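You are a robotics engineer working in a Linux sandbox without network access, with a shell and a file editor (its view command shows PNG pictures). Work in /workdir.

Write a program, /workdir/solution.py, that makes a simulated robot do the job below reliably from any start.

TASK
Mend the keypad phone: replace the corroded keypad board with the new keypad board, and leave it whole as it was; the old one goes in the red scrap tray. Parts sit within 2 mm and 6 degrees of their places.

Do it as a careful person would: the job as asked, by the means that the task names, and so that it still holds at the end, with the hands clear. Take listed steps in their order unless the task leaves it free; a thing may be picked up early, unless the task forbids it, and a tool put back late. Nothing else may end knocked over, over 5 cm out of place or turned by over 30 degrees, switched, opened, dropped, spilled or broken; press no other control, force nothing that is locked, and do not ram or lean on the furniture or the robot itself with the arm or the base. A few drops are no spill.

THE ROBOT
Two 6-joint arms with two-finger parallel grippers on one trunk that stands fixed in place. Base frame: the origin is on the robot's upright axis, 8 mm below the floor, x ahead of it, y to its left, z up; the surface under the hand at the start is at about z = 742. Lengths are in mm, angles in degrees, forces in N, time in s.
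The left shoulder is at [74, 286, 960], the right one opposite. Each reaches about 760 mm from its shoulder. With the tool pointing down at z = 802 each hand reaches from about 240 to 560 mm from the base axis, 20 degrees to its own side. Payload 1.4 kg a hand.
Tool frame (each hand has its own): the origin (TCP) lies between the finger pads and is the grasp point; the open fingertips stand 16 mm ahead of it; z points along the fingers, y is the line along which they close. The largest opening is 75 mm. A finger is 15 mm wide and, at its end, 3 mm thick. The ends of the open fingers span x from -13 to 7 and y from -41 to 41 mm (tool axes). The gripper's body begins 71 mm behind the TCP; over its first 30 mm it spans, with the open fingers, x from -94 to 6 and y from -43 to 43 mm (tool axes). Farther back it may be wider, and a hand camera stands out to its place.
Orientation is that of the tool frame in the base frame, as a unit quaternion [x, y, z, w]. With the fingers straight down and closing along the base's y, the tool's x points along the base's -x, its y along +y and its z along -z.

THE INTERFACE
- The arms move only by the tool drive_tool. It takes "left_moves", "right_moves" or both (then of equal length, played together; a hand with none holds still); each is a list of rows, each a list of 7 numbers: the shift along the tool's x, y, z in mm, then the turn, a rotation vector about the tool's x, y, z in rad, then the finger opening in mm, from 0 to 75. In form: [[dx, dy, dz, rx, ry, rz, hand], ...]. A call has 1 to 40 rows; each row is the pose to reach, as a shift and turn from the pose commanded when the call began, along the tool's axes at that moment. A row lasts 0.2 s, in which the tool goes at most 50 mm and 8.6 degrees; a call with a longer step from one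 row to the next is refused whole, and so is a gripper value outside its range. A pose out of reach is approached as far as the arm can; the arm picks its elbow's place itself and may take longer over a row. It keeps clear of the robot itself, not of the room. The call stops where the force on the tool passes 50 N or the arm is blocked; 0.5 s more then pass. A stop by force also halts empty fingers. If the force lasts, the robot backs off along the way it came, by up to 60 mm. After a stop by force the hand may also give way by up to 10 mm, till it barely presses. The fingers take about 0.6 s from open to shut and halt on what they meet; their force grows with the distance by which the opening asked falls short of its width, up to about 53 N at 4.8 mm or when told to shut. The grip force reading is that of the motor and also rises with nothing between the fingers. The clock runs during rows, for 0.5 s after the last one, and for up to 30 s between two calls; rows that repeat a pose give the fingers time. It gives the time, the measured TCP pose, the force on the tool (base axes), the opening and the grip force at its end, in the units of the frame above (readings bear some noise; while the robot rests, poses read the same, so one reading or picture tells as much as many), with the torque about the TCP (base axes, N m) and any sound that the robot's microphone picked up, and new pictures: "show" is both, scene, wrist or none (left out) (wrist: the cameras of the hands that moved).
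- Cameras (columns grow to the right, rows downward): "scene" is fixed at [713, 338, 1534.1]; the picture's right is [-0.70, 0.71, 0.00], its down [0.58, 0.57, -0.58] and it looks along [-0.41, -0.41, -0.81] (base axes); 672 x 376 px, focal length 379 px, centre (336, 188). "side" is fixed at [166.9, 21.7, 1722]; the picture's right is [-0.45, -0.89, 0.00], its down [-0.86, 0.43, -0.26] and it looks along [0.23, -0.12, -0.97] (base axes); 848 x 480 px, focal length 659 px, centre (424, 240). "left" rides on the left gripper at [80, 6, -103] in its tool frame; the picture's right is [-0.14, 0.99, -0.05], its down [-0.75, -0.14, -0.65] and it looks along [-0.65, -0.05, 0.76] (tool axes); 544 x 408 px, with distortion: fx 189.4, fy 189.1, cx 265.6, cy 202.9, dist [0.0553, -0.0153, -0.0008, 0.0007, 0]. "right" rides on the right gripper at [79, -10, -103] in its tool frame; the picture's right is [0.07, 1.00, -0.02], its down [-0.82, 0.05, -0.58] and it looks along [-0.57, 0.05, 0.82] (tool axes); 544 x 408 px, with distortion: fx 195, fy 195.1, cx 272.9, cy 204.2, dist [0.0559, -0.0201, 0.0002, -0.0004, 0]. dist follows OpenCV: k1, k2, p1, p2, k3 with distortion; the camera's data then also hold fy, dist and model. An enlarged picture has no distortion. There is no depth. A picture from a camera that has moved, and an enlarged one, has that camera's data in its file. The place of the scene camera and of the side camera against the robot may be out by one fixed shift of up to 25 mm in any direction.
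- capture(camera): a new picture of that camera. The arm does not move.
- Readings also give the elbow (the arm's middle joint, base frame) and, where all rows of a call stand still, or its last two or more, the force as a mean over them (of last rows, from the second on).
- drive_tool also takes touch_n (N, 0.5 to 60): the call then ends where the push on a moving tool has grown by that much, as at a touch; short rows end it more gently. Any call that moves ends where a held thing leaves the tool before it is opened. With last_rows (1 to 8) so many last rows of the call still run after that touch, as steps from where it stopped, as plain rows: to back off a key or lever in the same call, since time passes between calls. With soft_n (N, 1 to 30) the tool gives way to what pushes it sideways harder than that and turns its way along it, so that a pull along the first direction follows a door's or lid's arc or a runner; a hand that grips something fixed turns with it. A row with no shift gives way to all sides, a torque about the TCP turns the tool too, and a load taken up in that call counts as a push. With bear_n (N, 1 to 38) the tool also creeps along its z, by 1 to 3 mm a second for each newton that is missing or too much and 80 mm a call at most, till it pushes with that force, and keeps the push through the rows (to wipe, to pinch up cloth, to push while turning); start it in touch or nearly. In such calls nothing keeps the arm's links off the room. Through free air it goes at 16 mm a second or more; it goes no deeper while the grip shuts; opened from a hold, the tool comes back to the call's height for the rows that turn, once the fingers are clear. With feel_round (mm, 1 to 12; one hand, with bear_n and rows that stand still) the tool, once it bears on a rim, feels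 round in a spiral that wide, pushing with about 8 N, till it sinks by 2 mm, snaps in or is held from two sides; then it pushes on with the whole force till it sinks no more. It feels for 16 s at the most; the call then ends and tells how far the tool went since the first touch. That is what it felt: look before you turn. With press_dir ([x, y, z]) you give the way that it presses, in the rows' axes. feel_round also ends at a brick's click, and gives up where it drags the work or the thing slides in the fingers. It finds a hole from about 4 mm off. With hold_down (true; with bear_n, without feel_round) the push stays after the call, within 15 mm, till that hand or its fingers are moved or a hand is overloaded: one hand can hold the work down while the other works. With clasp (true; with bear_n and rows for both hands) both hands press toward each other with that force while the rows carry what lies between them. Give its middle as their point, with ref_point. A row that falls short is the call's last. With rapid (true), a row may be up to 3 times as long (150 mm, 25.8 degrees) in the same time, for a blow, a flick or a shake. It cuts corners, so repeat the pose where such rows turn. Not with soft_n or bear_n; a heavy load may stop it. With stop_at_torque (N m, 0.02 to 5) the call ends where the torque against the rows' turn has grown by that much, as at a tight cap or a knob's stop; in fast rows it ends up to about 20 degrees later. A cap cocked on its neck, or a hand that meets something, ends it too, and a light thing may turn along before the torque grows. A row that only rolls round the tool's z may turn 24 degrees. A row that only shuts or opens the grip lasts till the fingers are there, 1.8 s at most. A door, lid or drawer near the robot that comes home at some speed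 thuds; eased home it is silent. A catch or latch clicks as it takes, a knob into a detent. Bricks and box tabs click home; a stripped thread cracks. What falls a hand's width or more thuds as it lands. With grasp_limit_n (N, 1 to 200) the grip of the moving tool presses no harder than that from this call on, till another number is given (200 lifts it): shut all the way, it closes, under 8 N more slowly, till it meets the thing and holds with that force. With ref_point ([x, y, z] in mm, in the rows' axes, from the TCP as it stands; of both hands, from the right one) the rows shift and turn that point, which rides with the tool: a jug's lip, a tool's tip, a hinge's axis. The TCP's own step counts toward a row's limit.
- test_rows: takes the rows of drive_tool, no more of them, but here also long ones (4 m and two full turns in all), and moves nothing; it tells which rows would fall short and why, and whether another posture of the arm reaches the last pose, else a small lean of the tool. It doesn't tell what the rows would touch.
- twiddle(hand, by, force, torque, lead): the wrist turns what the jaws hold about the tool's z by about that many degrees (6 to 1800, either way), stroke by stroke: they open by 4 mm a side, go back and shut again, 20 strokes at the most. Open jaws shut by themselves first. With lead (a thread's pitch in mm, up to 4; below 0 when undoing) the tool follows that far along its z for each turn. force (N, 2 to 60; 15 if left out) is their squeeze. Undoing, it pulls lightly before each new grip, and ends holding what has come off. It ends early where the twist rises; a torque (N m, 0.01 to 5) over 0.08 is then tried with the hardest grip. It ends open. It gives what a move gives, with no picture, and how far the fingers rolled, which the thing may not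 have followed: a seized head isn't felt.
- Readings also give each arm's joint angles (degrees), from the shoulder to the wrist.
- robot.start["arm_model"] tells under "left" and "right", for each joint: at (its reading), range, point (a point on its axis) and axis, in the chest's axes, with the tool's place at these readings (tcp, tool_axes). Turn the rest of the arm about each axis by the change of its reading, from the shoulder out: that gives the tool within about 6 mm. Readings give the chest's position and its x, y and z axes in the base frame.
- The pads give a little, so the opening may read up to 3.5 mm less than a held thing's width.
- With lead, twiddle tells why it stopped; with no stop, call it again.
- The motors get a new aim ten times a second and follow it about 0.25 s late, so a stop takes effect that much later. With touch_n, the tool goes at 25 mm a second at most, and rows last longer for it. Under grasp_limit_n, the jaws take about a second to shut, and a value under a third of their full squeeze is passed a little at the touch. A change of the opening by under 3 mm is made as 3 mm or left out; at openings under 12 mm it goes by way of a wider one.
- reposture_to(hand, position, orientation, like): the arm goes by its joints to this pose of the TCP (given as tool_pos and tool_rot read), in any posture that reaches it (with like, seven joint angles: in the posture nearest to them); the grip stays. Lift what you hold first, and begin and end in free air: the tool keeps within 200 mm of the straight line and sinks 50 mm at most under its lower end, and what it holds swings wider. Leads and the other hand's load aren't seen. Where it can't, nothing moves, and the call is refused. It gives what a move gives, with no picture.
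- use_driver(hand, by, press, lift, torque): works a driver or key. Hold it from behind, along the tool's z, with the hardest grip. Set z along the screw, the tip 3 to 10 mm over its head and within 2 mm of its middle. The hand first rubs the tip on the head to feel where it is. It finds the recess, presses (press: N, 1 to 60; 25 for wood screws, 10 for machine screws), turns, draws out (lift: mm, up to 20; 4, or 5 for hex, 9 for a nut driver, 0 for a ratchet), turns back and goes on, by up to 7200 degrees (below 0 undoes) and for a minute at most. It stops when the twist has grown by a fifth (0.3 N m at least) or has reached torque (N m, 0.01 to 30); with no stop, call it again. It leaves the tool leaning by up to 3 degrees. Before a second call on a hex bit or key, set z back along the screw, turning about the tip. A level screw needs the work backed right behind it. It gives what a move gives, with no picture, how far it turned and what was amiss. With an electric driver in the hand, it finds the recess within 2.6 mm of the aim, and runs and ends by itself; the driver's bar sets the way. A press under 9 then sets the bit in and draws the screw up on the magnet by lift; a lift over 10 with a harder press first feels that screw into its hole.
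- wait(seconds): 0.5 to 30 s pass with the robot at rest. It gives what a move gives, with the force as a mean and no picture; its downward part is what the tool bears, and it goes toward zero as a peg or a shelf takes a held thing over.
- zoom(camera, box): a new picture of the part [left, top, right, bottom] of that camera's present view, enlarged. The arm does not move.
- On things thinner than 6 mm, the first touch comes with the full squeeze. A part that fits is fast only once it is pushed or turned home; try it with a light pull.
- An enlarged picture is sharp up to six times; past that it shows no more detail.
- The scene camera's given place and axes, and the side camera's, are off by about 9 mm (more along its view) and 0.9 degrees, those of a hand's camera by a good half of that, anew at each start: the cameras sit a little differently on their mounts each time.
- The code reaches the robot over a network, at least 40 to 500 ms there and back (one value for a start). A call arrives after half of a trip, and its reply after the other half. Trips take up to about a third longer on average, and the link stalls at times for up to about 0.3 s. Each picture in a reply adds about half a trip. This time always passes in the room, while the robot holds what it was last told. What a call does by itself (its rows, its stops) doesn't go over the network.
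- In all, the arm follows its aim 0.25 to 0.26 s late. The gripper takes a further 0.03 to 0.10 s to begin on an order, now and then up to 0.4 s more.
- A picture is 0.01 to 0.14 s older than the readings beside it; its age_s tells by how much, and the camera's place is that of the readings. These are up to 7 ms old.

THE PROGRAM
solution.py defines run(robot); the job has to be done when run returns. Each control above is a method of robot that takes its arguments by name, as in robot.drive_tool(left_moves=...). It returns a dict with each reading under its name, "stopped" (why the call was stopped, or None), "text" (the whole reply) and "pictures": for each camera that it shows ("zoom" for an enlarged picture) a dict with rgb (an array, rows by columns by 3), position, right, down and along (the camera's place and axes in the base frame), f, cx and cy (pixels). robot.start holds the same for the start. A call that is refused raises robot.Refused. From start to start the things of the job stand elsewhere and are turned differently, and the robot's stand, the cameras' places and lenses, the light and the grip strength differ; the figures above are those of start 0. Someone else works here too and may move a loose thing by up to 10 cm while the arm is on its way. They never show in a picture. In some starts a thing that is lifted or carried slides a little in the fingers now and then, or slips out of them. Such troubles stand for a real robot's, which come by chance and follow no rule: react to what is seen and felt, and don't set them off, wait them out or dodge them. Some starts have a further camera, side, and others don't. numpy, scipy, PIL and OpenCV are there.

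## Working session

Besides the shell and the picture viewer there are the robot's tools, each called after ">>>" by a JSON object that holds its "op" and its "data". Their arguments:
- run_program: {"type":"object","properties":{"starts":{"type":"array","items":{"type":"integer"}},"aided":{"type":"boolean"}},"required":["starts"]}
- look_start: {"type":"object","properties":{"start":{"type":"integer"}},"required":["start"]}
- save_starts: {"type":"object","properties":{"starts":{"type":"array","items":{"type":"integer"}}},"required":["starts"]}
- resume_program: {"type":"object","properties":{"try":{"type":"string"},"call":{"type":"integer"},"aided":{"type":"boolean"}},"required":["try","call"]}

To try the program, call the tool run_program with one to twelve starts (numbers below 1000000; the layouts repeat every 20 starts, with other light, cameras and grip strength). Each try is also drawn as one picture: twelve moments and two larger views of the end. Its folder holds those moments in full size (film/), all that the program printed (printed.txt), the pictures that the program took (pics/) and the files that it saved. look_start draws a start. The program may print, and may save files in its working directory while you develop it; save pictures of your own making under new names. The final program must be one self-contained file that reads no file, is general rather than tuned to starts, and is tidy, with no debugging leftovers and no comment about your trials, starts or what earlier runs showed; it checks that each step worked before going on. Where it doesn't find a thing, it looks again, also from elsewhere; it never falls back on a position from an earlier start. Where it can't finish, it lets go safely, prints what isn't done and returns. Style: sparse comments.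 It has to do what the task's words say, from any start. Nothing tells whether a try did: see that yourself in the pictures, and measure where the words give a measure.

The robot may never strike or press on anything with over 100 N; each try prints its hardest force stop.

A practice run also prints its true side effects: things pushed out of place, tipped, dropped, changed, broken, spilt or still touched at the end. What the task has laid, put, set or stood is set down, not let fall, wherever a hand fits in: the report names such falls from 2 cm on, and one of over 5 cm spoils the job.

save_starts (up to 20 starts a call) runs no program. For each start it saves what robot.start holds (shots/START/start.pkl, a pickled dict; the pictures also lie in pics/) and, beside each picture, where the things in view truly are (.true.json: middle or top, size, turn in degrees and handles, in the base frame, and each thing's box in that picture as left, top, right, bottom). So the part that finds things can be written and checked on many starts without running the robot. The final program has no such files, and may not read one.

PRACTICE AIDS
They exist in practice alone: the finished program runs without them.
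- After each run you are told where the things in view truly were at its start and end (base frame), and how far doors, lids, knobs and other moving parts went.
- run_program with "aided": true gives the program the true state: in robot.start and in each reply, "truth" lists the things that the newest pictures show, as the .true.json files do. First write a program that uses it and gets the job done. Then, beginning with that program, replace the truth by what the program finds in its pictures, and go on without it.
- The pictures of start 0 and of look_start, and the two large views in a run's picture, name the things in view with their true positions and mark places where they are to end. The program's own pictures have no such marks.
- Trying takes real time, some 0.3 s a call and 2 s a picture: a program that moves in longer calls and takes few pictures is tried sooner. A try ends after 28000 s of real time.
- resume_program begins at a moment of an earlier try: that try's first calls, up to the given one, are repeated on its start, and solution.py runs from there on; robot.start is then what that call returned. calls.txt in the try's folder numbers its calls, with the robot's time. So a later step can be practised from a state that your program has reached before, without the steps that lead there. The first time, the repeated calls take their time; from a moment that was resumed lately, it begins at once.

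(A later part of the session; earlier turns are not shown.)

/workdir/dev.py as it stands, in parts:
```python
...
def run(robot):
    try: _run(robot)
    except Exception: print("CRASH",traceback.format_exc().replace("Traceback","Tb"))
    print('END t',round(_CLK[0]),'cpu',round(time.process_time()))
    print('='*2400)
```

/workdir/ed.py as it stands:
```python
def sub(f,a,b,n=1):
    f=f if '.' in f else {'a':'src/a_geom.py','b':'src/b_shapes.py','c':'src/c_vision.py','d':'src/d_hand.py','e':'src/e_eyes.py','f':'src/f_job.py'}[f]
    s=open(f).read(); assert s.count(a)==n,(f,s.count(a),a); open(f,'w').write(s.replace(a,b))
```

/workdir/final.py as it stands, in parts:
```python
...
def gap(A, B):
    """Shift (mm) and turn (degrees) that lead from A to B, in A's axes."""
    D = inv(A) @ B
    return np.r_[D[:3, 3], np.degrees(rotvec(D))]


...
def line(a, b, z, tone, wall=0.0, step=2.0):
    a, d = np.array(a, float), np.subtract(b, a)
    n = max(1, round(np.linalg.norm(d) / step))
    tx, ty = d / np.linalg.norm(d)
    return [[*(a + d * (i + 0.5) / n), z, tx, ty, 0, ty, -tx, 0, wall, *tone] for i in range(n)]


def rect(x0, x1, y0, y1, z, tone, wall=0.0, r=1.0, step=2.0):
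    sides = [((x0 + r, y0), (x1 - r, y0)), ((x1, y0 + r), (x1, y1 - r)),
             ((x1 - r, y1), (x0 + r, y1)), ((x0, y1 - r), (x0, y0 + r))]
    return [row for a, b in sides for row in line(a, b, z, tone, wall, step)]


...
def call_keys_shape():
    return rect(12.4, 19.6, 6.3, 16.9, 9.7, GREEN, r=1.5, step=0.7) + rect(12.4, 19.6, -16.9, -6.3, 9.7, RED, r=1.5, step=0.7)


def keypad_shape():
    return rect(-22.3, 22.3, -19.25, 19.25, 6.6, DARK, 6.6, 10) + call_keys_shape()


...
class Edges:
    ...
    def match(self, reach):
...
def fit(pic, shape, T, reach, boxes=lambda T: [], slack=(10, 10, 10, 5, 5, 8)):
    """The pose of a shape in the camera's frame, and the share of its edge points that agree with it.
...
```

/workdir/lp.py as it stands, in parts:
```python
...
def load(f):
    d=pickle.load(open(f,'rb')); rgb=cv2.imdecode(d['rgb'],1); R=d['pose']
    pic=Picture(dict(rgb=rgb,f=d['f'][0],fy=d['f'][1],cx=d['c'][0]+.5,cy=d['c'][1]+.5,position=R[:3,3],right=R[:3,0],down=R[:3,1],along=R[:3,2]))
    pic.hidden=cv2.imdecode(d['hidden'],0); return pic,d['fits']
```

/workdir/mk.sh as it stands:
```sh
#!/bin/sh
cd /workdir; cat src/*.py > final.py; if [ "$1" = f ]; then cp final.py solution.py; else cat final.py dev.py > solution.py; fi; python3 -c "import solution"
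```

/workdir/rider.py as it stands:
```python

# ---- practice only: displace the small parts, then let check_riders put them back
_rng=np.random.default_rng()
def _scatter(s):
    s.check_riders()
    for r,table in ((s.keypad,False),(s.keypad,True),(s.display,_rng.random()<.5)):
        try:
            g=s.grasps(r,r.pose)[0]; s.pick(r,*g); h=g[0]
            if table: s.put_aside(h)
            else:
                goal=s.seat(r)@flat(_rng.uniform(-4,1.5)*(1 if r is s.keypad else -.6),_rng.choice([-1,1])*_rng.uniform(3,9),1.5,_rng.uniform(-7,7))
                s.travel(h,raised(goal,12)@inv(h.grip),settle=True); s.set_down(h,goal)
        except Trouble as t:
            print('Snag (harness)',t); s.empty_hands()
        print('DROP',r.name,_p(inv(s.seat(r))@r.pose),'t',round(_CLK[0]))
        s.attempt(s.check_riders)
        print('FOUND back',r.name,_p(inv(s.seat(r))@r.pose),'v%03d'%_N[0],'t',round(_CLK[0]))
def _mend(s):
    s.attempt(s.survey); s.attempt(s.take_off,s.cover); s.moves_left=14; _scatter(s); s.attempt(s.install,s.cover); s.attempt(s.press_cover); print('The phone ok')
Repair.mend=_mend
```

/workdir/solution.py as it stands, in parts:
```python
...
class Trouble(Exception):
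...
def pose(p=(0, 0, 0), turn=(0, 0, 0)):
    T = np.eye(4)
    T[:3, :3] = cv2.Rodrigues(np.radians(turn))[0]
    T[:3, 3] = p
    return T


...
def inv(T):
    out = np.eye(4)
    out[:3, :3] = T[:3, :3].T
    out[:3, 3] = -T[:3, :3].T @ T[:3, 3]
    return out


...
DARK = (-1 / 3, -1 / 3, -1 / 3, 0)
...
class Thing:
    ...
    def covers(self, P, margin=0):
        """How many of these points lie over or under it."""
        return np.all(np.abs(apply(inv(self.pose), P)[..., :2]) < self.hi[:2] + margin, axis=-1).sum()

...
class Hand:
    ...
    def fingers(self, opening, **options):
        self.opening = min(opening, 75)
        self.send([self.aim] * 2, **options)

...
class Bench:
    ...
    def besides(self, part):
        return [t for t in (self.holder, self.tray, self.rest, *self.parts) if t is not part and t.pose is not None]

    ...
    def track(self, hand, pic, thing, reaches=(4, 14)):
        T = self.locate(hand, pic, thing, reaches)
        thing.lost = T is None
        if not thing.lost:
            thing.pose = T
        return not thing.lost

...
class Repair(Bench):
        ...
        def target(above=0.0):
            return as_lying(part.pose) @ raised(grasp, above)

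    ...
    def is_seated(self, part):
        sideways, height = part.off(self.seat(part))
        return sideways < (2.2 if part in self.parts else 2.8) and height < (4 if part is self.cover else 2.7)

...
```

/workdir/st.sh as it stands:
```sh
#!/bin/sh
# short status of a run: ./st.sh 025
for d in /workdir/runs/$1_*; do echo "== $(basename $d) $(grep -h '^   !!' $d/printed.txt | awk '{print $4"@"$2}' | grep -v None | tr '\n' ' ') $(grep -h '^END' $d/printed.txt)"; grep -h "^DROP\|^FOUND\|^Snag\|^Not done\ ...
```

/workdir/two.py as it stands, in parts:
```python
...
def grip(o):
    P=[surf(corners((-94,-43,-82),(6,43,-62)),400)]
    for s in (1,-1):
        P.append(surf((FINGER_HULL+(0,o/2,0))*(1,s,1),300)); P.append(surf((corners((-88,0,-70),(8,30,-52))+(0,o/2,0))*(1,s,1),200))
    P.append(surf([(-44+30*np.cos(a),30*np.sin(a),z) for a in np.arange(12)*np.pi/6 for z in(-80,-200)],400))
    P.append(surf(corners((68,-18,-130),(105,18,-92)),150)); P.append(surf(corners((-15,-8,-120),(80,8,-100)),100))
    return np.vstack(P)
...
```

View /workdir/view/a.png

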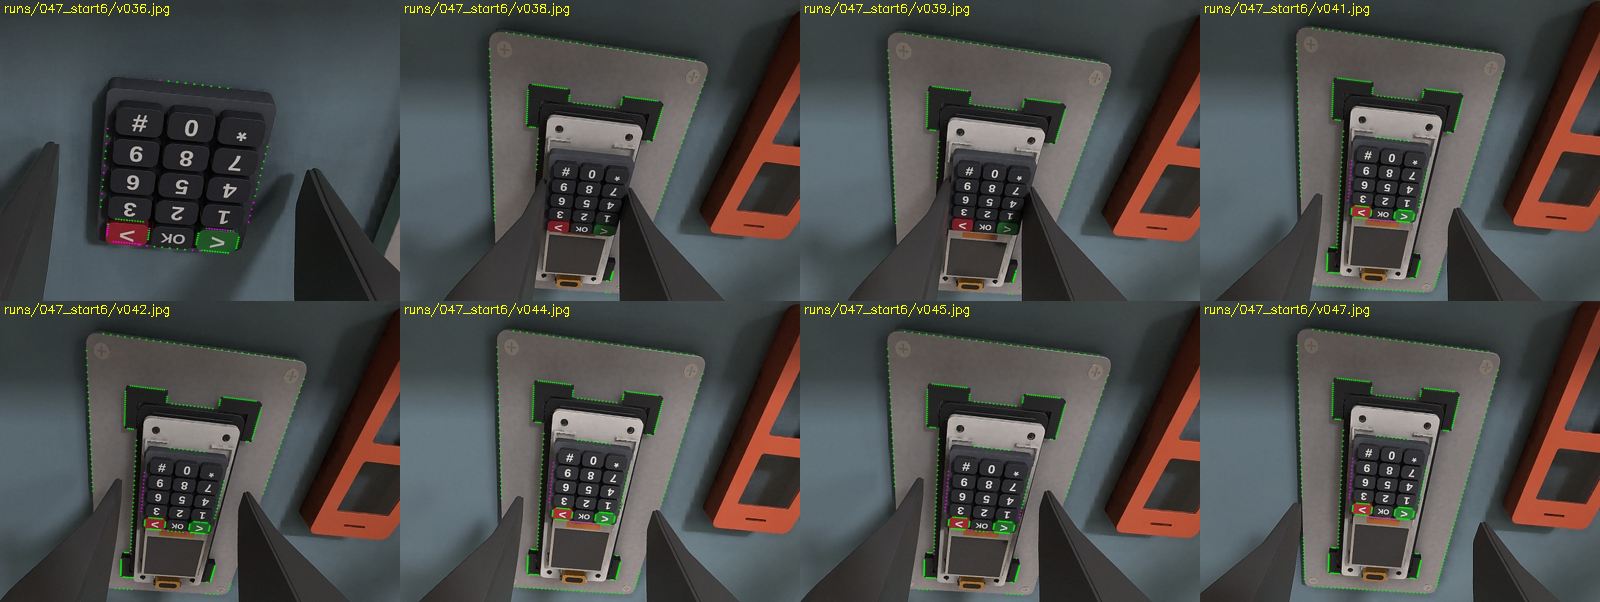

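```bash
cd /workdir && cat lp.py | head -20; cat > kp.py <<'EOF'
import glob,re,sys,pickle
from lp import *
import final as S, numpy as np
items=[]
for d in glob.glob('runs/047_*')+glob.glob('runs/046_start[36]'):
    seen=set()
    for l in open(d+'/printed.txt'):
        m=re.match(r'\s+(v\d+) . keypad r 4 q (\S+) .*,([\d.]+) y',l)
        if m and float(m[2])>.5 and m[1] not in seen: seen.add(m[1]); items.append((d,m[1],float(m[2]),float(m[3])))
n=len(S.keypad_shape()); data=[]
for d,v,q,z in items:
    r=load(f'{d}/{v}.pkl'); pic,fits=r if isinstance(r,tuple) else (r,r.fits)
    f=[f for f in fits if len(f[0])==n and abs(f[-1]-q)<.01]
    if f: data.append((d,v,pic,f[0][-2]))
print(len(data))
ck=S.call_keys_shape()
def rows(h,x0):
    out=[]
    for i in range(4):
        x=x0+i*(12.4-x0)/4
        out+=S.line((x+1.5,-h),(x+5.7,-h),9.7,S.DARK,3.1,1.4)+S.line((x+5.7,h),(x+1.5,h),9.7,S.DARK,3.1,1.4)
    for y in (-11.6,0,11.6): out+=S.line((x0,y+3.5),(x0,y-3.5),9.7,S.DARK,3.1,1.4)
    return out
def ev(name,shape):
    shape=np.array(shape); Q=[];D=[]
    for d,v,pic,T in data:
        R,q=S.fit(pic,shape,T,3); Q.append(q); D.append(S.gap(T,R))
    print(name,np.round(np.percentile(Q,[5,25,50,75]),2),np.round(np.median(D,0),1))
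ev('now',S.keypad_shape())
for h in (16.9,17.4):
  for x0 in (-19.6,-20.3,-21):
    ev(f'block {h} {x0}',S.rect(x0,19.6,-h,h,9.7,S.DARK,3.1,2)[:0]+rows(h,x0)+ck)
ev('keys only',ck)
EOF
python3 kp.py
```

```text
import os; os.system('cat src/*.py > final.py')
from final import *
import pickle, glob
np.set_printoptions(precision=2,suppress=True,linewidth=200)
def load(f):
    d=pickle.load(open(f,'rb')); rgb=cv2.imdecode(d['rgb'],1); R=d['pose']
    pic=Picture(dict(rgb=rgb,f=d['f'][0],fy=d['f'][1],cx=d['c'][0]+.5,cy=d['c'][1]+.5,position=R[:3,3],right=R[:3,0],down=R[:3,1],along=R[:3,2]))
    pic.hidden=cv2.imdecode(d['hidden'],0); return pic,d['fits']
99
now [0.51 0.61 0.72 0.78] [ 0.   0.  -0.  -0.  -0.1 -0. ]
block 16.9 -19.6 [0.47 0.62 0.68 0.74] [-0.7 -0.2  1.   0.5 -0.   0.3]
block 16.9 -20.3 [0.41 0.63 0.74 0.76] [-0.1 -0.   0.1  0.5  1.   0.4]
block 16.9 -21 [0.48 0.6  0.66 0.72] [-0.1 -0.   0.2  0.6  1.5  0.5]
block 17.4 -19.6 [0.52 0.65 0.72 0.8 ] [-0.9 -0.1  1.4  0.1  0.2  0.2]
block 17.4 -20.3 [0.5  0.67 0.72 0.78] [-0.5 -0.1  0.3  0.7  1.   0.6]
block 17.4 -21 [0.46 0.59 0.68 0.76] [-0.2 -0.1  0.4  0.2  1.6  0.4]
keys only [0.   0.88 0.96 0.96] [ 0.4 -0.  -0.8 -0.2 -1.5 -0.1]
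```

```bash
cd /workdir && sed -i '/^for h in/,$d' kp.py && cat >> kp.py <<'EOF'
for h,z in ((19.25,6.6),(19.25,5),(20,6.6),(18.6,6.6),(19.8,5.5)):
    ev(f'base {h} {z}',S.rect(-22.3,22.3,-h,h,z,S.DARK,z,10,3)+ck)
ev('both',S.line((-22.3,9),(-22.3,-9),6.6,S.DARK,6.6,2)+S.rect(-20.3,19.6,-17.4,17.4,9.7,S.DARK,3.1,2,3)+ck)
ev('block',S.rect(-20.3,19.6,-17.4,17.4,9.7,S.DARK,3.1,2,3)+ck)
ev('block0',S.rect(-20.3,19.6,-17.4,17.4,8,S.DARK,0,2,3)+ck)
ev('block1',S.rect(-20.3,19.6,-17.6,17.6,6.6,S.DARK,0,2,3)+ck)
def U(h,z,w): return S.line((-19,-h),(10,-h),z,S.DARK,w)+S.line((10,h),(-19,h),z,S.DARK,w)+S.line((-20.3,15),(-20.3,-15),6.6,S.DARK)
for a in ((17.4,9.7,3.1),(17.6,9,2.4),(17.4,8,1.4),(18,9.7,3.1)): ev(f'U{a}',U(*a)+ck)
EOF
python3 kp.py
```

```text
99
now [0.51 0.61 0.72 0.78] [ 0.   0.  -0.  -0.  -0.1 -0. ]
base 19.25 6.6 [0.43 0.66 0.79 0.83] [ 0.1  0.  -0.1 -0.  -0.2 -0. ]
base 19.25 5 [0.48 0.68 0.76 0.81] [-0.1  0.   0.1 -0.4 -1.1 -0.5]
base 20 6.6 [0.45 0.62 0.7  0.74] [ 0.4 -0.1 -0.7 -0.2 -1.2  0.8]
base 18.6 6.6 [0.48 0.63 0.74 0.83] [-0.2  0.1  0.4 -0.7  0.5 -1.2]
base 19.8 5.5 [0.51 0.62 0.76 0.83] [ 0.6  0.  -0.9 -0.2 -2.  -0. ]
both [0.34 0.66 0.7  0.74] [-0.7 -0.1  1.1  0.4  1.5  0.3]
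block [0.54 0.64 0.68 0.74] [-0.2 -0.   0.5  0.4  1.1  0.3]
block0 [0.47 0.56 0.67 0.74] [-0.1 -0.1  0.   0.4 -0.5  0.6]
block1 [0.53 0.63 0.7  0.76] [ 0.1 -0.1 -0.1  0.7  0.7  0.6]
U(17.4, 9.7, 3.1) [0.56 0.64 0.7  0.75] [-0.5 -0.1  0.7  0.6  1.2  0.5]
U(17.6, 9, 2.4) [0.53 0.63 0.7  0.78] [-0.3 -0.1  0.5  0.5  0.9  0.4]
U(17.4, 8, 1.4) [0.55 0.63 0.72 0.78] [ 0.  -0.1  0.   1.1  0.6  0.8]
U(18, 9.7, 3.1) [0.46 0.62 0.74 0.86] [-0.3 -0.   0.6 -0.3  1.2 -0.2]
```

```bash
cd /workdir && cat > e_.py <<'EOF'
from ed import sub
sub('b','''6.6, DARK, 6.6, 10) + call''','''6.6, DARK, 6.6, 10, 3) + call''')
sub('e','''DARK, (-23, 3.4), -1, 8, 6)''','''DARK, (-23, 3.4), 0.8, 8, 6)''')
sub('e','''DARK, (22.4, 3.4), -1, 8, 8)''','''DARK, (22.4, 3.4), 0.8, 8, 8)''')
sub('e','''        if hand.held and hand.held is not self.keypad:  # the soft keypad loses its shape in a grip
            if not self.track(hand, pic, hand.held):''','''        if hand.held:
            if not self.track(hand, pic, hand.held) and hand.held is not self.keypad:  # a grip may squash the keys''')
sub('f','''        on_table = part.tip < 0 and not self.is_seated(part)
''','''        if part in self.frame.riders:
            on_table = not self.frame.covers(part.pose[:3, 3])
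        else:
            on_table = part is not self.cover and not self.is_seated(part)
        sink = (part.misses + max(part.tip + 1.3, 0)) * on_table
''')
sub('f','''target(-part.misses * on_table)''','''target(-sink)''')
sub('f','''        near = [thing for thing in self.besides(part) if thing.covers(fingers)]
''','''        near = [thing for thing in self.besides(part) if thing.covers(fingers)]
        if part in self.frame.riders and self.frame.covers(part.pose[:3, 3]):
            return None
''')
EOF
python3 e_.py && ./mk.sh && sed -i "s/print('The phone ok')/print('The phone ok'); [s.park(h) for h in s.hands]/" rider.py && cat rider.py >> solution.py; sed -i "s/print('='\*2400)/print(('='*200+'\\\\n')*12)/" dev.py; tail -3 dev.py
```

```text
    except Exception: print("CRASH",traceback.format_exc().replace("Traceback","Tb"))
    print('END t',round(_CLK[0]),'cpu',round(time.process_time()))
    print(('='*200+'\n')*12)
```

>>> {"op": "run_program", "data": {"starts": [0,3,6,12], "aided": true}}

```text
start 0: the program ran to its end; ended at 565 s after 256 calls; force stops 0; side effects: kp keys is still touched; picture: runs/048_start0/film.png
truly, at the start (base frame, mm): new keypad board middle [394.0, -358.0, 752.0], turned 97.0 degrees; grey rubber keypad middle [374.0, -99.0, 772.0], turned -101.0 degrees; small phone display middle [420.0, -108.0, 770.0], turned -101.0 degrees; black back shell middle [398.0, -104.0, 759.0], turned -101.0 degrees; orange front cover middle [398.0, -104.0, 766.0], turned -101.0 degrees; scrap top [499.0, 174.0, 746.0], turned -106.0 degrees; narrow board rest middle [389.0, -360.0, 746.0], turned -90.0 degrees; red scrap tray middle [499.0, 174.0, 755.0], turned -106.0 degrees; leaflet middle [632.0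, -152.0, 877.0], turned -102.0 degrees
truly, at the end (base frame, mm): new keypad board middle [394.0, -358.0, 752.0], turned 97.0 degrees; white mid frame middle [398.0, -104.0, 766.0], turned -101.0 degrees; grey rubber keypad middle [374.0, -88.0, 785.0], turned 75.0 degrees; small phone display middle [420.0, -108.0, 770.0], turned -101.0 degrees; gold earpiece middle [448.0, -114.0, 770.0], turned -101.0 degrees; black back shell middle [398.0, -104.0, 759.0], turned -101.0 degrees; orange front cover middle [282.0, -189.0, 752.0], turned -101.0 degrees; corroded keypad board middle [398.0, -104.0, 761.0], turned -101.0 degrees; scrap top [499.0, 174.0, 746.0], turned -106.0 degrees; leaflet middle [632.0, -152.0, 877.0], turned -102.0 degrees; narrow board rest middle [389.0, -360.0, 746.0], turned -90.0 degrees; red scrap tray middle [499.0, 174.0, 755.0], turned -106.0 degrees
.width:.1f} mm wide")
<run_path>.Trouble: the grip on the keypad is 17.6 mm wide

END t 565 cpu 26
======================================================================================================================================================================================================================================================================================================================================================================================================================================================================================================================================================================================================================================================================================================================================================================================================================================================================================================================================================================================================================================================================================================================================================================================================================================================================================================================================================================================================================================================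==========================================================================================================================================================================================================================================================================================================================================================================================================================================================================================================================================================================================================================================================================================================================================================================================================================================================================================================================================================================================================================================

start 3: the program ran to its end; ended at 750 s after 271 calls; force stops 0; side effects: none; picture: runs/048_start3/film.png
truly, at the start (base frame, mm): new keypad board middle [573.0, -173.0, 741.0], turned 90.0 degrees; grey rubber keypad middle [386.0, 85.0, 760.0], turned -85.0 degrees; small phone display middle [432.0, 89.0, 759.0], turned -85.0 degrees; black back shell middle [410.0, 87.0, 748.0], turned -85.0 degrees; orange front cover middle [410.0, 87.0, 755.0], turned -85.0 degrees; scrap top [501.0, 401.0, 736.0], turned -107.0 degrees; red scrap tray middle [501.0, 401.0, 744.0], turned -107.0 degrees; narrow board rest middle [569.0, -178.0, 736.0], turned -90.0 degrees; leaflet middle [680.0, 105.0, 865.0], turned -76.0 degrees
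truly, at the end (base frame, mm): new keypad board middle [573.0, -173.0, 741.0], turned 90.0 degrees; grey rubber keypad middle [387.0, 85.0, 760.0], turned -85.0 degrees; small phone display middle [432.0, 89.0, 759.0], turned -85.0 degrees; black back shell middle [410.0, 87.0, 748.0], turned -85.0 degrees; orange front cover middle [410.0, 87.0, 755.0], turned -85.0 degrees; scrap top [501.0, 401.0, 736.0], turned -107.0 degrees; red scrap tray middle [501.0, 401.0, 744.0], turned -107.0 degrees; privacy film pack middle [219.0, -612.0, 640.0], turned 5.0 degrees; screen glass pack middle [217.0, -643.0, 640.0], turned 4.0 degrees; earpiece pack middle [212.0, -675.0, 629.0], turned 5.0 degrees; privacy film pack middle [234.0, -701.0, 635.0], turned 4.0 degrees; narrow board rest middle [569.0, -178.0, 736.0], turned -90.0 degrees; lens guard pack middle [231.0, -730.0, 633.0], turned 5.0 degrees
0 t0.0) err [ 0.2  1.6 -0.8] [-0.1  0.1 -0.1] short -0.8 F [ 1.2 -0.1 -0.2]  e120
END t 749 cpu 15
========================================================================================================================================================================================================================================================================================================================================================================================================================================================================================================================================================================================================================================================================================================================================================================================================================================================================================================================================================================================================================================================================================================================================================================================================================================================================================================================================================================================================================================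========================================================================================================================================================================================================================================================================================================================================================================================================================================================================================================================================================================================================================================================================================================================================================================================================================================================================================================================================================================================================================================================

start 6: the program ran to its end; ended at 487 s after 196 calls; force stops 0; side effects: none; picture: runs/048_start6/film.png
truly, at the start (base frame, mm): new keypad board middle [479.0, -320.0, 752.0], turned 113.0 degrees; grey rubber keypad middle [299.0, -40.0, 770.0], turned -96.0 degrees; small phone display middle [342.0, -45.0, 768.0], turned -96.0 degrees; black back shell middle [321.0, -43.0, 759.0], turned -96.0 degrees; orange front cover middle [321.0, -43.0, 765.0], turned -96.0 degrees; scrap top [452.0, 287.0, 747.0], turned -102.0 degrees; narrow board rest middle [475.0, -318.0, 747.0], turned -93.0 degrees; leaflet middle [577.0, -57.0, 872.0], turned -102.0 degrees; red scrap tray middle [452.0, 287.0, 755.0], turned -102.0 degrees
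truly, at the end (base frame, mm): new keypad board middle [479.0, -320.0, 752.0], turned 113.0 degrees; grey rubber keypad middle [299.0, -41.0, 770.0], turned -96.0 degrees; small phone display middle [342.0, -45.0, 768.0], turned -96.0 degrees; black back shell middle [321.0, -43.0, 759.0], turned -96.0 degrees; orange front cover middle [321.0, -43.0, 765.0], turned -96.0 degrees; scrap top [452.0, 287.0, 747.0], turned -102.0 degrees; narrow board rest middle [475.0, -318.0, 747.0], turned -93.0 degrees; red scrap tray middle [452.0, 287.0, 755.0], turned -102.0 degrees; coiled cable middle [417.0, 711.0, 914.0]; bottom right small parts cabinet drawer middle [573.0, 670.0, 937.0], slid to 0.0 (shut 0.0, open 125.0)
truly, parts that move: bottom right small parts cabinet drawer slides from 0 (shut) to 125 (open) mm: 0 at the start, 0 to 0 on the way, 0 at the end; third right small parts cabinet drawer slides from 0 (shut) to 125 (open) mm: 0 at the start, 0 to 0 on the way, 0 at the end
 y0.0 t0.0) err [-1.9 -0.6 -4.4] [0.3 0.8 0.1] short -4.4 F [-0.4  0.9 -2. ]  e119
END t 487 cpu 7
===========================================================================================================================================================================================================================================================================================================================================================================================================================================================================================================================================================================================================================================================================================================================================================================================================================================================================================================================================================================================================================================================================================================================================================================================================================================================================================================================================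=====================================================================================================================================================================================================================================================================================================================================================================================================================================================================================================================================================================================================================================================================================================================================================================================================================================================================================================================================================================================================================================================================================================================================================

start 12: the program ran to its end; ended at 669 s after 266 calls; force stops 0; side effects: none; picture: runs/048_start12/film.png
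truly, at the start (base frame, mm): new keypad board middle [484.0, -292.0, 740.0], turned -101.0 degrees; grey rubber keypad middle [352.0, -21.0, 758.0], turned -96.0 degrees; small phone display middle [396.0, -25.0, 757.0], turned -96.0 degrees; black back shell middle [374.0, -23.0, 747.0], turned -96.0 degrees; orange front cover middle [374.0, -23.0, 753.0], turned -96.0 degrees; scrap top [431.0, 319.0, 734.0], turned -113.0 degrees; narrow board rest middle [486.0, -293.0, 734.0], turned -76.0 degrees; leaflet middle [613.0, -21.0, 858.0], turned -100.0 degrees; red scrap tray middle [431.0, 319.0, 742.0], turned -113.0 degrees
truly, at the end (base frame, mm): new keypad board middle [484.0, -292.0, 740.0], turned -101.0 degrees; white mid frame middle [375.0, -23.0, 753.0], turned -96.0 degrees; grey rubber keypad middle [352.0, -20.0, 758.0], turned -96.0 degrees; small phone display middle [397.0, -25.0, 757.0], turned -96.0 degrees; black back shell middle [374.0, -23.0, 747.0], turned -96.0 degrees; orange front cover middle [374.0, -23.0, 753.0], turned -96.0 degrees; corroded keypad board middle [374.0, -23.0, 748.0], turned -96.0 degrees; scrap top [431.0, 319.0, 734.0], turned -113.0 degrees; red scrap tray middle [431.0, 319.0, 742.0], turned -113.0 degrees; narrow board rest middle [486.0, -293.0, 734.0], turned -76.0 degrees; coiled cable middle [413.0, 679.0, 901.0]; privacy film pack middle [54.0, -673.0, 639.0], turned -6.0 degrees
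0 t0.0) err [-1.6  2.2 -4.1] [-0.1  0.6  0. ] short -4.1 F [ 0.7  0.4 -1.5]  e121
END t 669 cpu 16
=============================================================================================================================================================================================================================================================================================================================================================================================================================================================================================================================================================================================================================================================================================================================================================================================================================================================================================================================================================================================================================================================================================================================================================================================================================================================================================================================================================================================================================================================================================================================================================================================================================================================================================================================================================================================================================================================================================================================================================================================================================================================================================================================================================================================================================================================================================================================================================================================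===================================================================================================
```

```bash
cd /workdir && ./st.sh 048 | cut -c1-100 | head -60; awk '/> pick keypad/{c++} c>=1' runs/048_start0/printed.txt | grep -v "mid frame\|phone holder\|empty_h\|install\|in holder" | cut -c1-125 | awk '!/ q 0\.[0-2]/' | head -64
```

```text
== 048_start0 pop@113  END t 565 cpu 26
      1 Snag (harness) the keypad isn't seen where it was put
      1 DROP keypad (1.2,-4.2,-0.5 y2.9 t0.2) t 229
      1 Snag: the grip on the keypad is 30.2 mm wide.
      1 Snag: the grip on the keypad is 22.1 mm wide.
      1 Snag: the grip on the keypad is 27.4 mm wide.
      1 Snag: the keypad isn't where it was.
      1 Snag: the right arm stopped in row 10 (right hand): the held thing left the tool; the comman
      1 Snag: the grip on the keypad is 25.8 mm wide.
      1 Snag: the grip on the keypad is 33.0 mm wide.
      1 Snag: the grip on the keypad is 28.0 mm wide.
      1 Snag: the grip on the keypad is 17.6 mm wide.
      1 CRASH Tb (most recent call last):
== 048_start12 pop@115 snap@117 pop@118 snap@655  END t 669 cpu 16
      1 DROP keypad (4.2,11.9,-0.1 y-1.2 t0.2) t 220
      1 FOUND back keypad (-0.2,-0.5,-0.1 y0.2 t0.3) v038 t 268
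      1 DROP keypad (-71.4,105.3,-24.7 y-0.8 t0.3) t 314
      1 Snag: the keypad isn't where it was.
      1 FOUND back keypad (0.5,0.6,-0.1 y-0.0 t0.3) v069 t 475
      1 DROP display (0.9,-4.5,0.1 y-6.2 t0.3) t 519
      1 FOUND back display (-0.1,-0.7,0.1 y-0.4 t0.3) v081 t 568
      1 The phone ok
== 048_start3 pop@140 snap@734  END t 749 cpu 15
      1 DROP keypad (-0.4,-10.7,-0.0 y2.1 t0.1) t 259
      1 FOUND back keypad (-1.0,0.1,-0.1 y-2.5 t0.2) v042 t 332
      1 Snag (harness) the keypad isn't seen where it was put
      1 DROP keypad (-72.5,-104.9,-22.4 y-2.5 t0.1) t 385
      1 Snag: the grip on the keypad is 27.8 mm wide.
      1 FOUND back keypad (0.3,-0.3,-0.0 y0.4 t0.0) v068 t 525
      1 DROP display (4.9,4.7,0.0 y-1.5 t0.0) t 576
      1 FOUND back display (0.0,-0.3,0.0 y-0.4 t0.2) v080 t 635
      1 The phone ok
== 048_start6 pop@125 snap@473  END t 487 cpu 7
      1 Snag (harness) the grip on the keypad is 24.3 mm wide
      1 DROP keypad (-0.7,-0.1,0.1 y-0.7 t0.1) t 212
      1 FOUND back keypad (-0.3,-0.3,0.0 y-0.8 t0.1) v029 t 216
      1 Snag (harness) the grip on the keypad is 32.2 mm wide
      1 DROP keypad (-0.8,-0.6,0.2 y-0.5 t0.1) t 241
      1 FOUND back keypad (-1.0,-0.9,0.3 y-0.4 t0.1) v032 t 245
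      1 DROP display (4.0,-7.8,0.1 y-6.3 t0.1) t 289
      1 Snag: the grip on the display is 35.4 mm wide.
      1 FOUND back display (-0.8,0.2,0.1 y0.0 t0.3) v049 t 382
      1 The phone ok
> pick keypad right 0 0 t 176
    go r (384.7,-85.8,805.9 y-10.0 t0.0) err [ 0.5  0.2 -0.5] [-0.   0.  -0.2] short -0.5 F [-0.9  0.1  0.4] se e86
   v028 r keypad r 4 q 0.95 [-0.1  0.   0.   0.   0.   0.3] (383.7,-85.6,761.4 y-9.6 t0.0)
    go r (384.7,-85.8,784.2 y-9.6 t0.0) err [-0.6  0.4  0.1] [ 0.   0.1 -0. ] short 0.1 F [ 0.7 -0.3 -0.7] se e88
   v029 r keypad r 4 q 0.93 [ 0.1 -0.   0.   0.   0.  -0. ] (383.8,-85.6,761.4 y-9.7 t0.0)
    go r (384.8,-85.8,778.2 y-9.7 t0.0) err [ 0.2  0.2 -0.4] [-0.  -0.1  0. ] short -0.4 F [-0.9 -0.5  0.2] se e88
   fingers 0 39.5
    go r (385.4,-85.5,786.0 y-9.7 t0.2) err [-0.3 -0.9 -0.1] [0.2 0.1 0. ] short 0.0 F [-1.4 -1.6  0.1] shto e88
    go r (385.1,-86.4,788.8 y-9.7 t0.1) err [ 0.5 -0.4  0.1] [0.  0.1 0.2] short 0.1 F [ 1.8 -0.1 -0.1] se e87
   v030 r keypad r 4 q 0.79 [-0.4  0.  -0.   0.3 -0.2 -0.1] (383.6,-86.4,772.4 y-10.0 t0.0)
    go r (385.7,-90.7,791.5 y-5.9 t0.3) err [-0.1 -0.   0.9] [-0.  -0.1 -0.1] short 0.9 F [-0.5  0.1  0.3] se e87
    go r (385.7,-90.7,777.5 y-5.9 t0.3) err [0.4 0.  0.8] [-0.  -0.1 -0.1] short 0.8 F [0.3 0.1 0.2] seto e88
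    go r (385.7,-90.7,773.5 y-5.9 t0.3) err [1.5 0.3 4. ] [-0.3 -0.3 -0.2] short 3.9 F [ 0.4 -1.1  1.2] seto e88
    go r (385.7,-90.7,776.4 y-5.9 t0.3) err [1.  1.  1.1] [-0.2 -0.1  0.1] short 1.1 F [0.  0.7 0.5] tose e88
   fingers 37.5 37.8
    go r (386.7,-89.5,807.3 y-6.0 t0.3) err [ 0.3 -0.5 -0.8] [-0.  -0.1  0.1] short -0.9 F [ 3.6  1.7 -0.2] se e86
Snag (harness) the keypad isn't seen where it was put
DROP keypad (1.2,-4.2,-0.5 y2.9 t0.2) t 229
    go r (408.4,-89.0,809.0 y-9.0 t0.0) err [-0.1  0.8  0.4] [-0.1 -0.  -0.3] short 0.4 F [-0.4 -1.4  0.1] se e79
> search keypad t 233
    go r (385.7,-89.6,923.3 y-9.1 t0.0) err [-0.  -1.6 -8.8] [ 0.7  0.9 -0.1] short -8.4 F [-2.  -1.1 -1.6]  e71
> spot right keypad True t 236
   v034 r keypad r 14 q 0.31 [  5.6 -10.2  -6.    0.    0.   -1.2] (325.5,-197.3,737.3 y-8.3 t0.0)
   v037 r keypad r 14 q 0.60 [ 5.  17.6  2.8 22.   1.1 -5.8] (389.4,-92.6,745.3 y-12.0 t0.0)
   v037 r keypad r 4 q 0.79 [-4.8  1.4 16.1  0.   0.   5.6] (385.0,-90.1,761.4 y-6.4 t0.0)
> pick keypad right 0 0 t 236
    go r (386.0,-90.3,805.9 y-6.4 t0.0) err [ 0.2  0.2 -0.2] [0.  0.  0.1] short -0.2 F [-0.3  0.8 -0.6] se e86
   v038 r keypad r 4 q 0.86 [-0.7  0.1  0.   0.   0.   0.8] (384.3,-90.0,761.4 y-5.6 t0.0)
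    go r (385.3,-90.1,784.2 y-5.6 t0.0) err [0.3 0.7 0. ] [ 0.  -0.   0.1] short 0.0 F [1.2 0.4 0.1] se e88
   v039 r keypad r 4 q 0.78 [ 0.2  0.   0.   0.   0.  -0.1] (384.5,-90.0,761.4 y-5.6 t0.0)
    go r (385.5,-90.1,778.2 y-5.6 t0.0) err [-1.6 -0.  -0.6] [ 0.1  0.1 -0.2] short -0.6 F [ 0.4  0.2 -0.7] se e89
   fingers 0 30.2
Snag: the grip on the keypad is 30.2 mm wide.
   fingers 35.8 34.7
    go r (383.9,-90.1,807.3 y-5.6 t0.3) err [ 0.8 -0.4 -1.2] [-0.  -0.1  0. ] short -1.2 F [ 2.7  1.3 -0.5] se e87
    go r (408.5,-89.1,809.0 y-9.2 t0.0) err [0.1 0.1 0.9] [ 0.   0.  -0.1] short 1.0 F [-0.3  0.5 -0.3] se e79
> pick keypad right 0 0 t 270
    go r (385.5,-90.1,805.9 y-5.6 t0.0) err [-0.1  0.3 -0.4] [-0.   0.  -0.1] short -0.4 F [0.5 0.4 0.2] se e86
   v041 r keypad r 4 q 0.84 [ 0.  -1.6  0.   0.   0.  -0.4] (384.3,-91.6,761.5 y-6.0 t0.0)
    go r (385.3,-91.7,784.3 y-6.0 t0.0) err [-0.5 -0.3  0.1] [-0.1  0.1  0. ] short 0.1 F [-0.9  0.  -0.2] se e88
   v042 r keypad r 4 q 0.88 [ 0.2 -0.   0.   0.   0.  -0.1] (384.5,-91.6,761.5 y-6.1 t0.0)
    go r (385.5,-91.7,778.3 y-6.1 t0.0) err [-0.1  0.3  1.4] [ 0.2 -0.1  0.1] short 1.4 F [ 0.5 -0.3  0.1] se e88
    go r (385.5,-91.7,778.3 y-6.1 t0.0) err [ 0.7 -0.  -0.6] [-0.1 -0.2  0.2] short -0.7 F [ 0.8  0.8 -0.8] se e89
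   fingers 0 22.1
Snag: the grip on the keypad is 22.1 mm wide.
   fingers 34.1 34.4
    go r (385.8,-91.4,807.3 y-6.2 t0.1) err [-0.1  0.2  0.3] [ 0.   0.1 -0.1] short 0.3 F [-0.5  0.5  0.4] se e86
    go r (408.5,-89.4,809.1 y-8.9 t0.0) err [ 0.7 -0.4  0.4] [-0.1 -0.2 -0.2] short 0.3 F [-0.8  0.2 -0.1] se e79
> pick keypad right 0 0 t 301
    go r (385.5,-91.7,806.0 y-6.1 t0.0) err [-1.2 -1.  -0.4] [0.1 0.2 0.1] short -0.4 F [-1.8 -0.6 -0.1] se e87
   v044 r keypad r 4 q 0.79 [-2.   2.9  2.   0.   0.  -2.1] (382.8,-88.5,763.4 y-8.2 t0.0)
    go r (383.8,-88.6,807.9 y-8.2 t0.0) err [ 0.1  0.4 -0.5] [0.1 0.  0.2] short -0.5 F [ 0.  -0.8 -0.3] se e87
   v045 r keypad r 4 q 0.79 [-0.1 -0.   0.   0.   0.   0.6] (382.7,-88.5,763.4 y-7.6 t0.0)
    go r (383.7,-88.6,786.2 y-7.6 t0.0) err [0.8 0.2 0.4] [-0.2 -0.1 -0.1] short 0.3 F [ 0.9 -0.3  0.6] se e88
   v046 r keypad r 4 q 0.76 [-0.  -0.   0.   0.   0.   0.1] (382.7,-88.5,763.4 y-7.5 t0.0)
    go r (383.7,-88.6,780.2 y-7.5 t0.0) err [0.9 0.6 0.3] [-0.2 -0.  -0.1] short 0.3 F [0.9 0.5 0.4] se e89
   fingers 0 27.4
Snag: the grip on the keypad is 27.4 mm wide.
   fingers 29.4 29.4
    go r (384.7,-88.2,807.3 y-7.4 t0.2) err [-0.7 -0.3 -0.4] [ 0.1 -0.   0.2] short -0.4 F [ 0.4 -0.4  0.3] se e87
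    go r (407.9,-89.4,811.0 y-9.0 t0.0) err [-0.6 -1.  -0.2] [0.1 0.  0.2] short -0.2 F [-1.  -0.4 -0.2] se e79
> pick keypad right 0 0 t 332
    go r (383.7,-88.6,807.9 y-7.5 t0.0) err [-0.6  0.2  0.3] [-0.1  0.1 -0.2] short 0.4 F [-0.7 -0.2  0.3] se e87
Snag: the keypad isn't where it was.
```

```bash
cd /workdir && cat > e_.py <<'EOF'
from ed import sub
sub('e','''            if not self.track(hand, pic, hand.held) and hand.held is not self.keypad:  # a grip may squash the keys''','''            if not self.track(hand, pic, hand.held):''')
sub('f','''        hand.fingers(0, grasp_limit_n=part.squeeze)
        if abs(hand.width - part.size[1] * self.scale + 0.5) > (3.5 if part is self.keypad else 2):
            raise Trouble(f"the grip on the {part.name} is {hand.width:.1f} mm wide")
        hand.held, hand.grip = part, inv(hand.tool) @ part.pose
        if part is self.keypad:
            hand.grip[1, 3] = 0
''','''        """The rubber keypad would give way to any force, so it is gripped by width."""
        width, soft = part.size[1] * self.scale - 0.5, part is self.keypad
        hand.fingers(width - 2 if soft else 0, grasp_limit_n=part.squeeze)
        if abs(hand.width - width) > (3 if soft else 2):
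            raise Trouble(f"the grip on the {part.name} is {hand.width:.1f} mm wide")
        hand.held, hand.grip = part, inv(hand.tool) @ part.pose
''')
sub('f','''            if hand.opening == 0:
''','''            if hand.held or hand.opening == 0:
''')
sub('e','''DARK, (-23, 3.4), 0.8, 8, 6)''','''DARK, (-23, 3.4), 0.8, 8, 8)''')
EOF
python3 e_.py && sed -i "s/print(('='\*200+'\\\\n')\*12)/print('='*2400)/" dev.py && tail -1 dev.py && ./mk.sh && sed -i "s/((s.keypad,False),(s.keypad,True),(s.display,_rng.random()<.5))/((s.keypad,False),(s.keypad,True),(s.display,True),(s.earpiece,True))/" rider.py && cat rider.py >> solution.py
```

```text
    print('='*2400)
```

>>> {"op": "run_program", "data": {"starts": [0,3,6], "aided": true}}

```text
start 0: the program ran to its end; ended at 951 s after 412 calls; force stops 0; side effects: none; picture: runs/049_start0/film.png
truly, at the start (base frame, mm): new keypad board middle [394.0, -358.0, 752.0], turned 97.0 degrees; grey rubber keypad middle [374.0, -99.0, 772.0], turned -101.0 degrees; small phone display middle [420.0, -108.0, 770.0], turned -101.0 degrees; black back shell middle [398.0, -104.0, 759.0], turned -101.0 degrees; orange front cover middle [398.0, -104.0, 766.0], turned -101.0 degrees; scrap top [499.0, 174.0, 746.0], turned -106.0 degrees; narrow board rest middle [389.0, -360.0, 746.0], turned -90.0 degrees; red scrap tray middle [499.0, 174.0, 755.0], turned -106.0 degrees; leaflet middle [632.0, -152.0, 877.0], turned -102.0 degrees
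truly, at the end (base frame, mm): new keypad board middle [394.0, -358.0, 752.0], turned 97.0 degrees; white mid frame middle [397.0, -104.0, 766.0], turned -101.0 degrees; grey rubber keypad middle [324.0, 23.0, 748.0], turned -102.0 degrees; small phone display middle [420.0, -108.0, 770.0], turned -102.0 degrees; black back shell middle [398.0, -104.0, 759.0], turned -101.0 degrees; orange front cover middle [281.0, -189.0, 752.0], turned -101.0 degrees; corroded keypad board middle [397.0, -104.0, 761.0], turned -101.0 degrees; scrap top [499.0, 174.0, 746.0], turned -106.0 degrees; red scrap tray middle [499.0, 174.0, 755.0], turned -106.0 degrees; leaflet middle [632.0, -152.0, 877.0], turned -102.0 degrees; narrow board rest middle [389.0, -360.0, 746.0], turned -90.0 degrees
art.name} isn't where it was")
<run_path>.Trouble: the keypad isn't where it was

END t 951 cpu 74
=================================================================================================================================================================================================================================================================================================================================================================================================================================================================================================================================================================================================================================================================================================================================================================================================================================================================================================================================================================================================================================================================================================================================================================================================================================================================================================================================================================================================================================================================================================================================================================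===============================================================================================================================================================================================================================================================================================================================================================================================================================================================================================================================================================================================================================================================================================================================================================================================================================================================================================================================

start 3: the program ran to its end; ended at 690 s after 261 calls; force stops 0; side effects: none; picture: runs/049_start3/film.png
truly, at the start (base frame, mm): new keypad board middle [573.0, -173.0, 741.0], turned 90.0 degrees; grey rubber keypad middle [386.0, 85.0, 760.0], turned -85.0 degrees; small phone display middle [432.0, 89.0, 759.0], turned -85.0 degrees; black back shell middle [410.0, 87.0, 748.0], turned -85.0 degrees; orange front cover middle [410.0, 87.0, 755.0], turned -85.0 degrees; scrap top [501.0, 401.0, 736.0], turned -107.0 degrees; red scrap tray middle [501.0, 401.0, 744.0], turned -107.0 degrees; narrow board rest middle [569.0, -178.0, 736.0], turned -90.0 degrees; leaflet middle [680.0, 105.0, 865.0], turned -76.0 degrees
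truly, at the end (base frame, mm): new keypad board middle [573.0, -173.0, 741.0], turned 90.0 degrees; white mid frame middle [410.0, 87.0, 755.0], turned -85.0 degrees; grey rubber keypad middle [330.0, -75.0, 737.0], turned -85.0 degrees; small phone display middle [432.0, 89.0, 759.0], turned -85.0 degrees; black back shell middle [410.0, 87.0, 748.0], turned -85.0 degrees; orange front cover middle [307.0, 183.0, 741.0], turned -85.0 degrees; corroded keypad board middle [409.0, 87.0, 750.0], turned -85.0 degrees; scrap top [501.0, 401.0, 736.0], turned -107.0 degrees; narrow board rest middle [569.0, -178.0, 736.0], turned -90.0 degrees; privacy film pack middle [219.0, -612.0, 640.0], turned 5.0 degrees; screen glass pack middle [217.0, -643.0, 640.0], turned 4.0 degrees; leaflet middle [680.0, 105.0, 865.0], turned -76.0 degrees; earpiece pack middle [212.0, -675.0, 629.0], turned 5.0 degrees; privacy film pack middle [234.0, -701.0, 635.0], turned 4.0 degrees; lens guard pack middle [231.0, -730.0, 633.0], turned 5.0 degrees
art.name} isn't where it was")
<run_path>.Trouble: the keypad isn't where it was

END t 690 cpu 69
==================================================================================================================================================================================================================================================================================================================================================================================================================================================================================================================================================================================================================================================================================================================================================================================================================================================================================================================================================================================================================================================================================================================================================================================================================================================================================================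==============================================================================================================================================================================================================================================================================================================================================================================================================================================================================================================================================================================================================================================================================================================================================================================================================================================================================================================================================================================================================================================================================================================================================================================================

start 6: the program ran to its end; ended at 1494 s after 1125 calls; force stops 0; side effects: none; picture: runs/049_start6/film.png
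truly, at the start (base frame, mm): new keypad board middle [479.0, -320.0, 752.0], turned 113.0 degrees; grey rubber keypad middle [299.0, -40.0, 770.0], turned -96.0 degrees; small phone display middle [342.0, -45.0, 768.0], turned -96.0 degrees; black back shell middle [321.0, -43.0, 759.0], turned -96.0 degrees; orange front cover middle [321.0, -43.0, 765.0], turned -96.0 degrees; scrap top [452.0, 287.0, 747.0], turned -102.0 degrees; narrow board rest middle [475.0, -318.0, 747.0], turned -93.0 degrees; leaflet middle [577.0, -57.0, 872.0], turned -102.0 degrees; red scrap tray middle [452.0, 287.0, 755.0], turned -102.0 degrees
truly, at the end (base frame, mm): new keypad board middle [479.0, -320.0, 752.0], turned 113.0 degrees; white mid frame middle [322.0, -42.0, 765.0], turned -96.0 degrees; grey rubber keypad middle [280.0, 479.0, 747.0], turned -71.0 degrees; small phone display middle [343.0, -45.0, 768.0], turned -96.0 degrees; gold earpiece middle [369.0, -48.0, 768.0], turned -96.0 degrees; black back shell middle [321.0, -43.0, 759.0], turned -96.0 degrees; orange front cover middle [261.0, -142.0, 752.0], turned -96.0 degrees; corroded keypad board middle [321.0, -42.0, 760.0], turned -96.0 degrees; scrap top [452.0, 287.0, 747.0], turned -102.0 degrees; narrow board rest middle [475.0, -318.0, 747.0], turned -93.0 degrees; red scrap tray middle [452.0, 287.0, 755.0], turned -102.0 degrees; coiled cable middle [417.0, 711.0, 914.0]; bottom right small parts cabinet drawer middle [573.0, 670.0, 937.0], slid to 0.0 (shut 0.0, open 125.0); leaflet middle [577.0, -57.0, 872.0], turned -102.0 degrees
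truly, parts that move: bottom right small parts cabinet drawer slides from 0 (shut) to 125 (open) mm: 0 at the start, 0 to 0 on the way, 0 at the end; third right small parts cabinet drawer slides from 0 (shut) to 125 (open) mm: 0 at the start, 0 to 0 on the way, 0 at the end; second drawer slides from 0 (shut) to 475 (open) mm: 0 at the start, 0 to 0 on the way, 0 at the end
le(f"the {thing.name} isn't found")
<run_path>.Trouble: the keypad isn't found

END t 1494 cpu 119
=================================================================================================================================================================================================================================================================================================================================================================================================================================================================================================================================================================================================================================================================================================================================================================================================================================================================================================================================================================================================================================================================================================================================================================================================================================================================================================================================================================================================================================================================================================================================================================================================================================================================================================================================================================================================================================================================================================================================================================================================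===============================================================================================================================================================================================================================================================================================================================================================================================================================================================================================
```

```bash
cd /workdir && ./st.sh 049 | cut -c1-100 | head -70; for d in runs/049_*; do awk '/^> pick/{k=$3} k=="keypad"&&/fingers 3/{printf "%s/%s ", $2,$3}' $d/printed.txt; echo; done
```

```text
== 049_start0 pop@113  END t 951 cpu 74
      1 DROP keypad (-6.1,2.3,-0.1 y-10.5 t0.2) t 229
      1 Snag: the right arm stopped in row 2 (right hand): the held thing left the tool; the command
      1 Snag: the right arm stopped in row 1 (right hand): the held thing left the tool; the command
      2 Snag: the right arm stopped in row 2 (right hand): the held thing left the tool; the command
      1 Snag: the right arm stopped in row 1 (right hand): the held thing left the tool; the command
      1 Snag: the right arm stopped in row 2 (right hand): the held thing left the tool; the command
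      1 Snag: the right arm stopped in row 8 (right hand): the held thing left the tool; the command
      1 Snag: the right arm stopped in row 20 (right hand): the held thing left the tool; the comman
      1 FOUND back keypad (-1.1,-0.9,-0.2 y0.1 t0.2) v077 t 559
      1 Snag (harness) the right arm stopped in row 7 (right hand): the held thing left the tool; th
      1 DROP keypad (-69.9,107.9,-14.3 y0.3 t0.9) t 593
      5 Snag: the keypad isn't where it was.
      1 Snag: the keypad isn't seen in the hand.
      3 Snag: the keypad isn't where it was.
      1 CRASH Tb (most recent call last):
== 049_start3 pop@140  END t 690 cpu 69
      1 Snag (harness) the left arm stopped in row 13 (left hand): the held thing left the tool; the
      1 DROP keypad (-71.0,-107.6,-16.9 y-1.8 t0.9) t 269
      5 Snag: the keypad isn't where it was.
      1 Snag: the keypad isn't seen in the hand.
      3 Snag: the keypad isn't where it was.
      1 CRASH Tb (most recent call last):
== 049_start6 pop@117  END t 1494 cpu 119
      1 Snag (harness) the right arm stopped in row 6 (right hand): the held thing left the tool; th
      1 DROP keypad (-12.3,107.1,-14.7 y-0.5 t0.6) t 218
      1 FOUND back keypad (-2.2,0.1,0.1 y-1.3 t0.0) v042 t 295
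      1 Snag (harness) the keypad isn't seen where it was put
      1 DROP keypad (-11.5,106.0,-19.4 y-1.4 t0.4) t 349
      1 Snag: the left arm stopped in row 2 (left hand): the held thing left the tool; the commanded
      1 Snag: the keypad isn't where it was.
      7 Snag: the keypad isn't found.
      1 CRASH Tb (most recent call last):
36.4/37.5 36.4/37.0 36.4/39.5 36.4/39.5 36.4/39.5 36.4/39.5 36.4/37.5 
35.6/38.5 35.6/36.6 
33.9/36.8 33.9/35.2 33.9/36.9 
```

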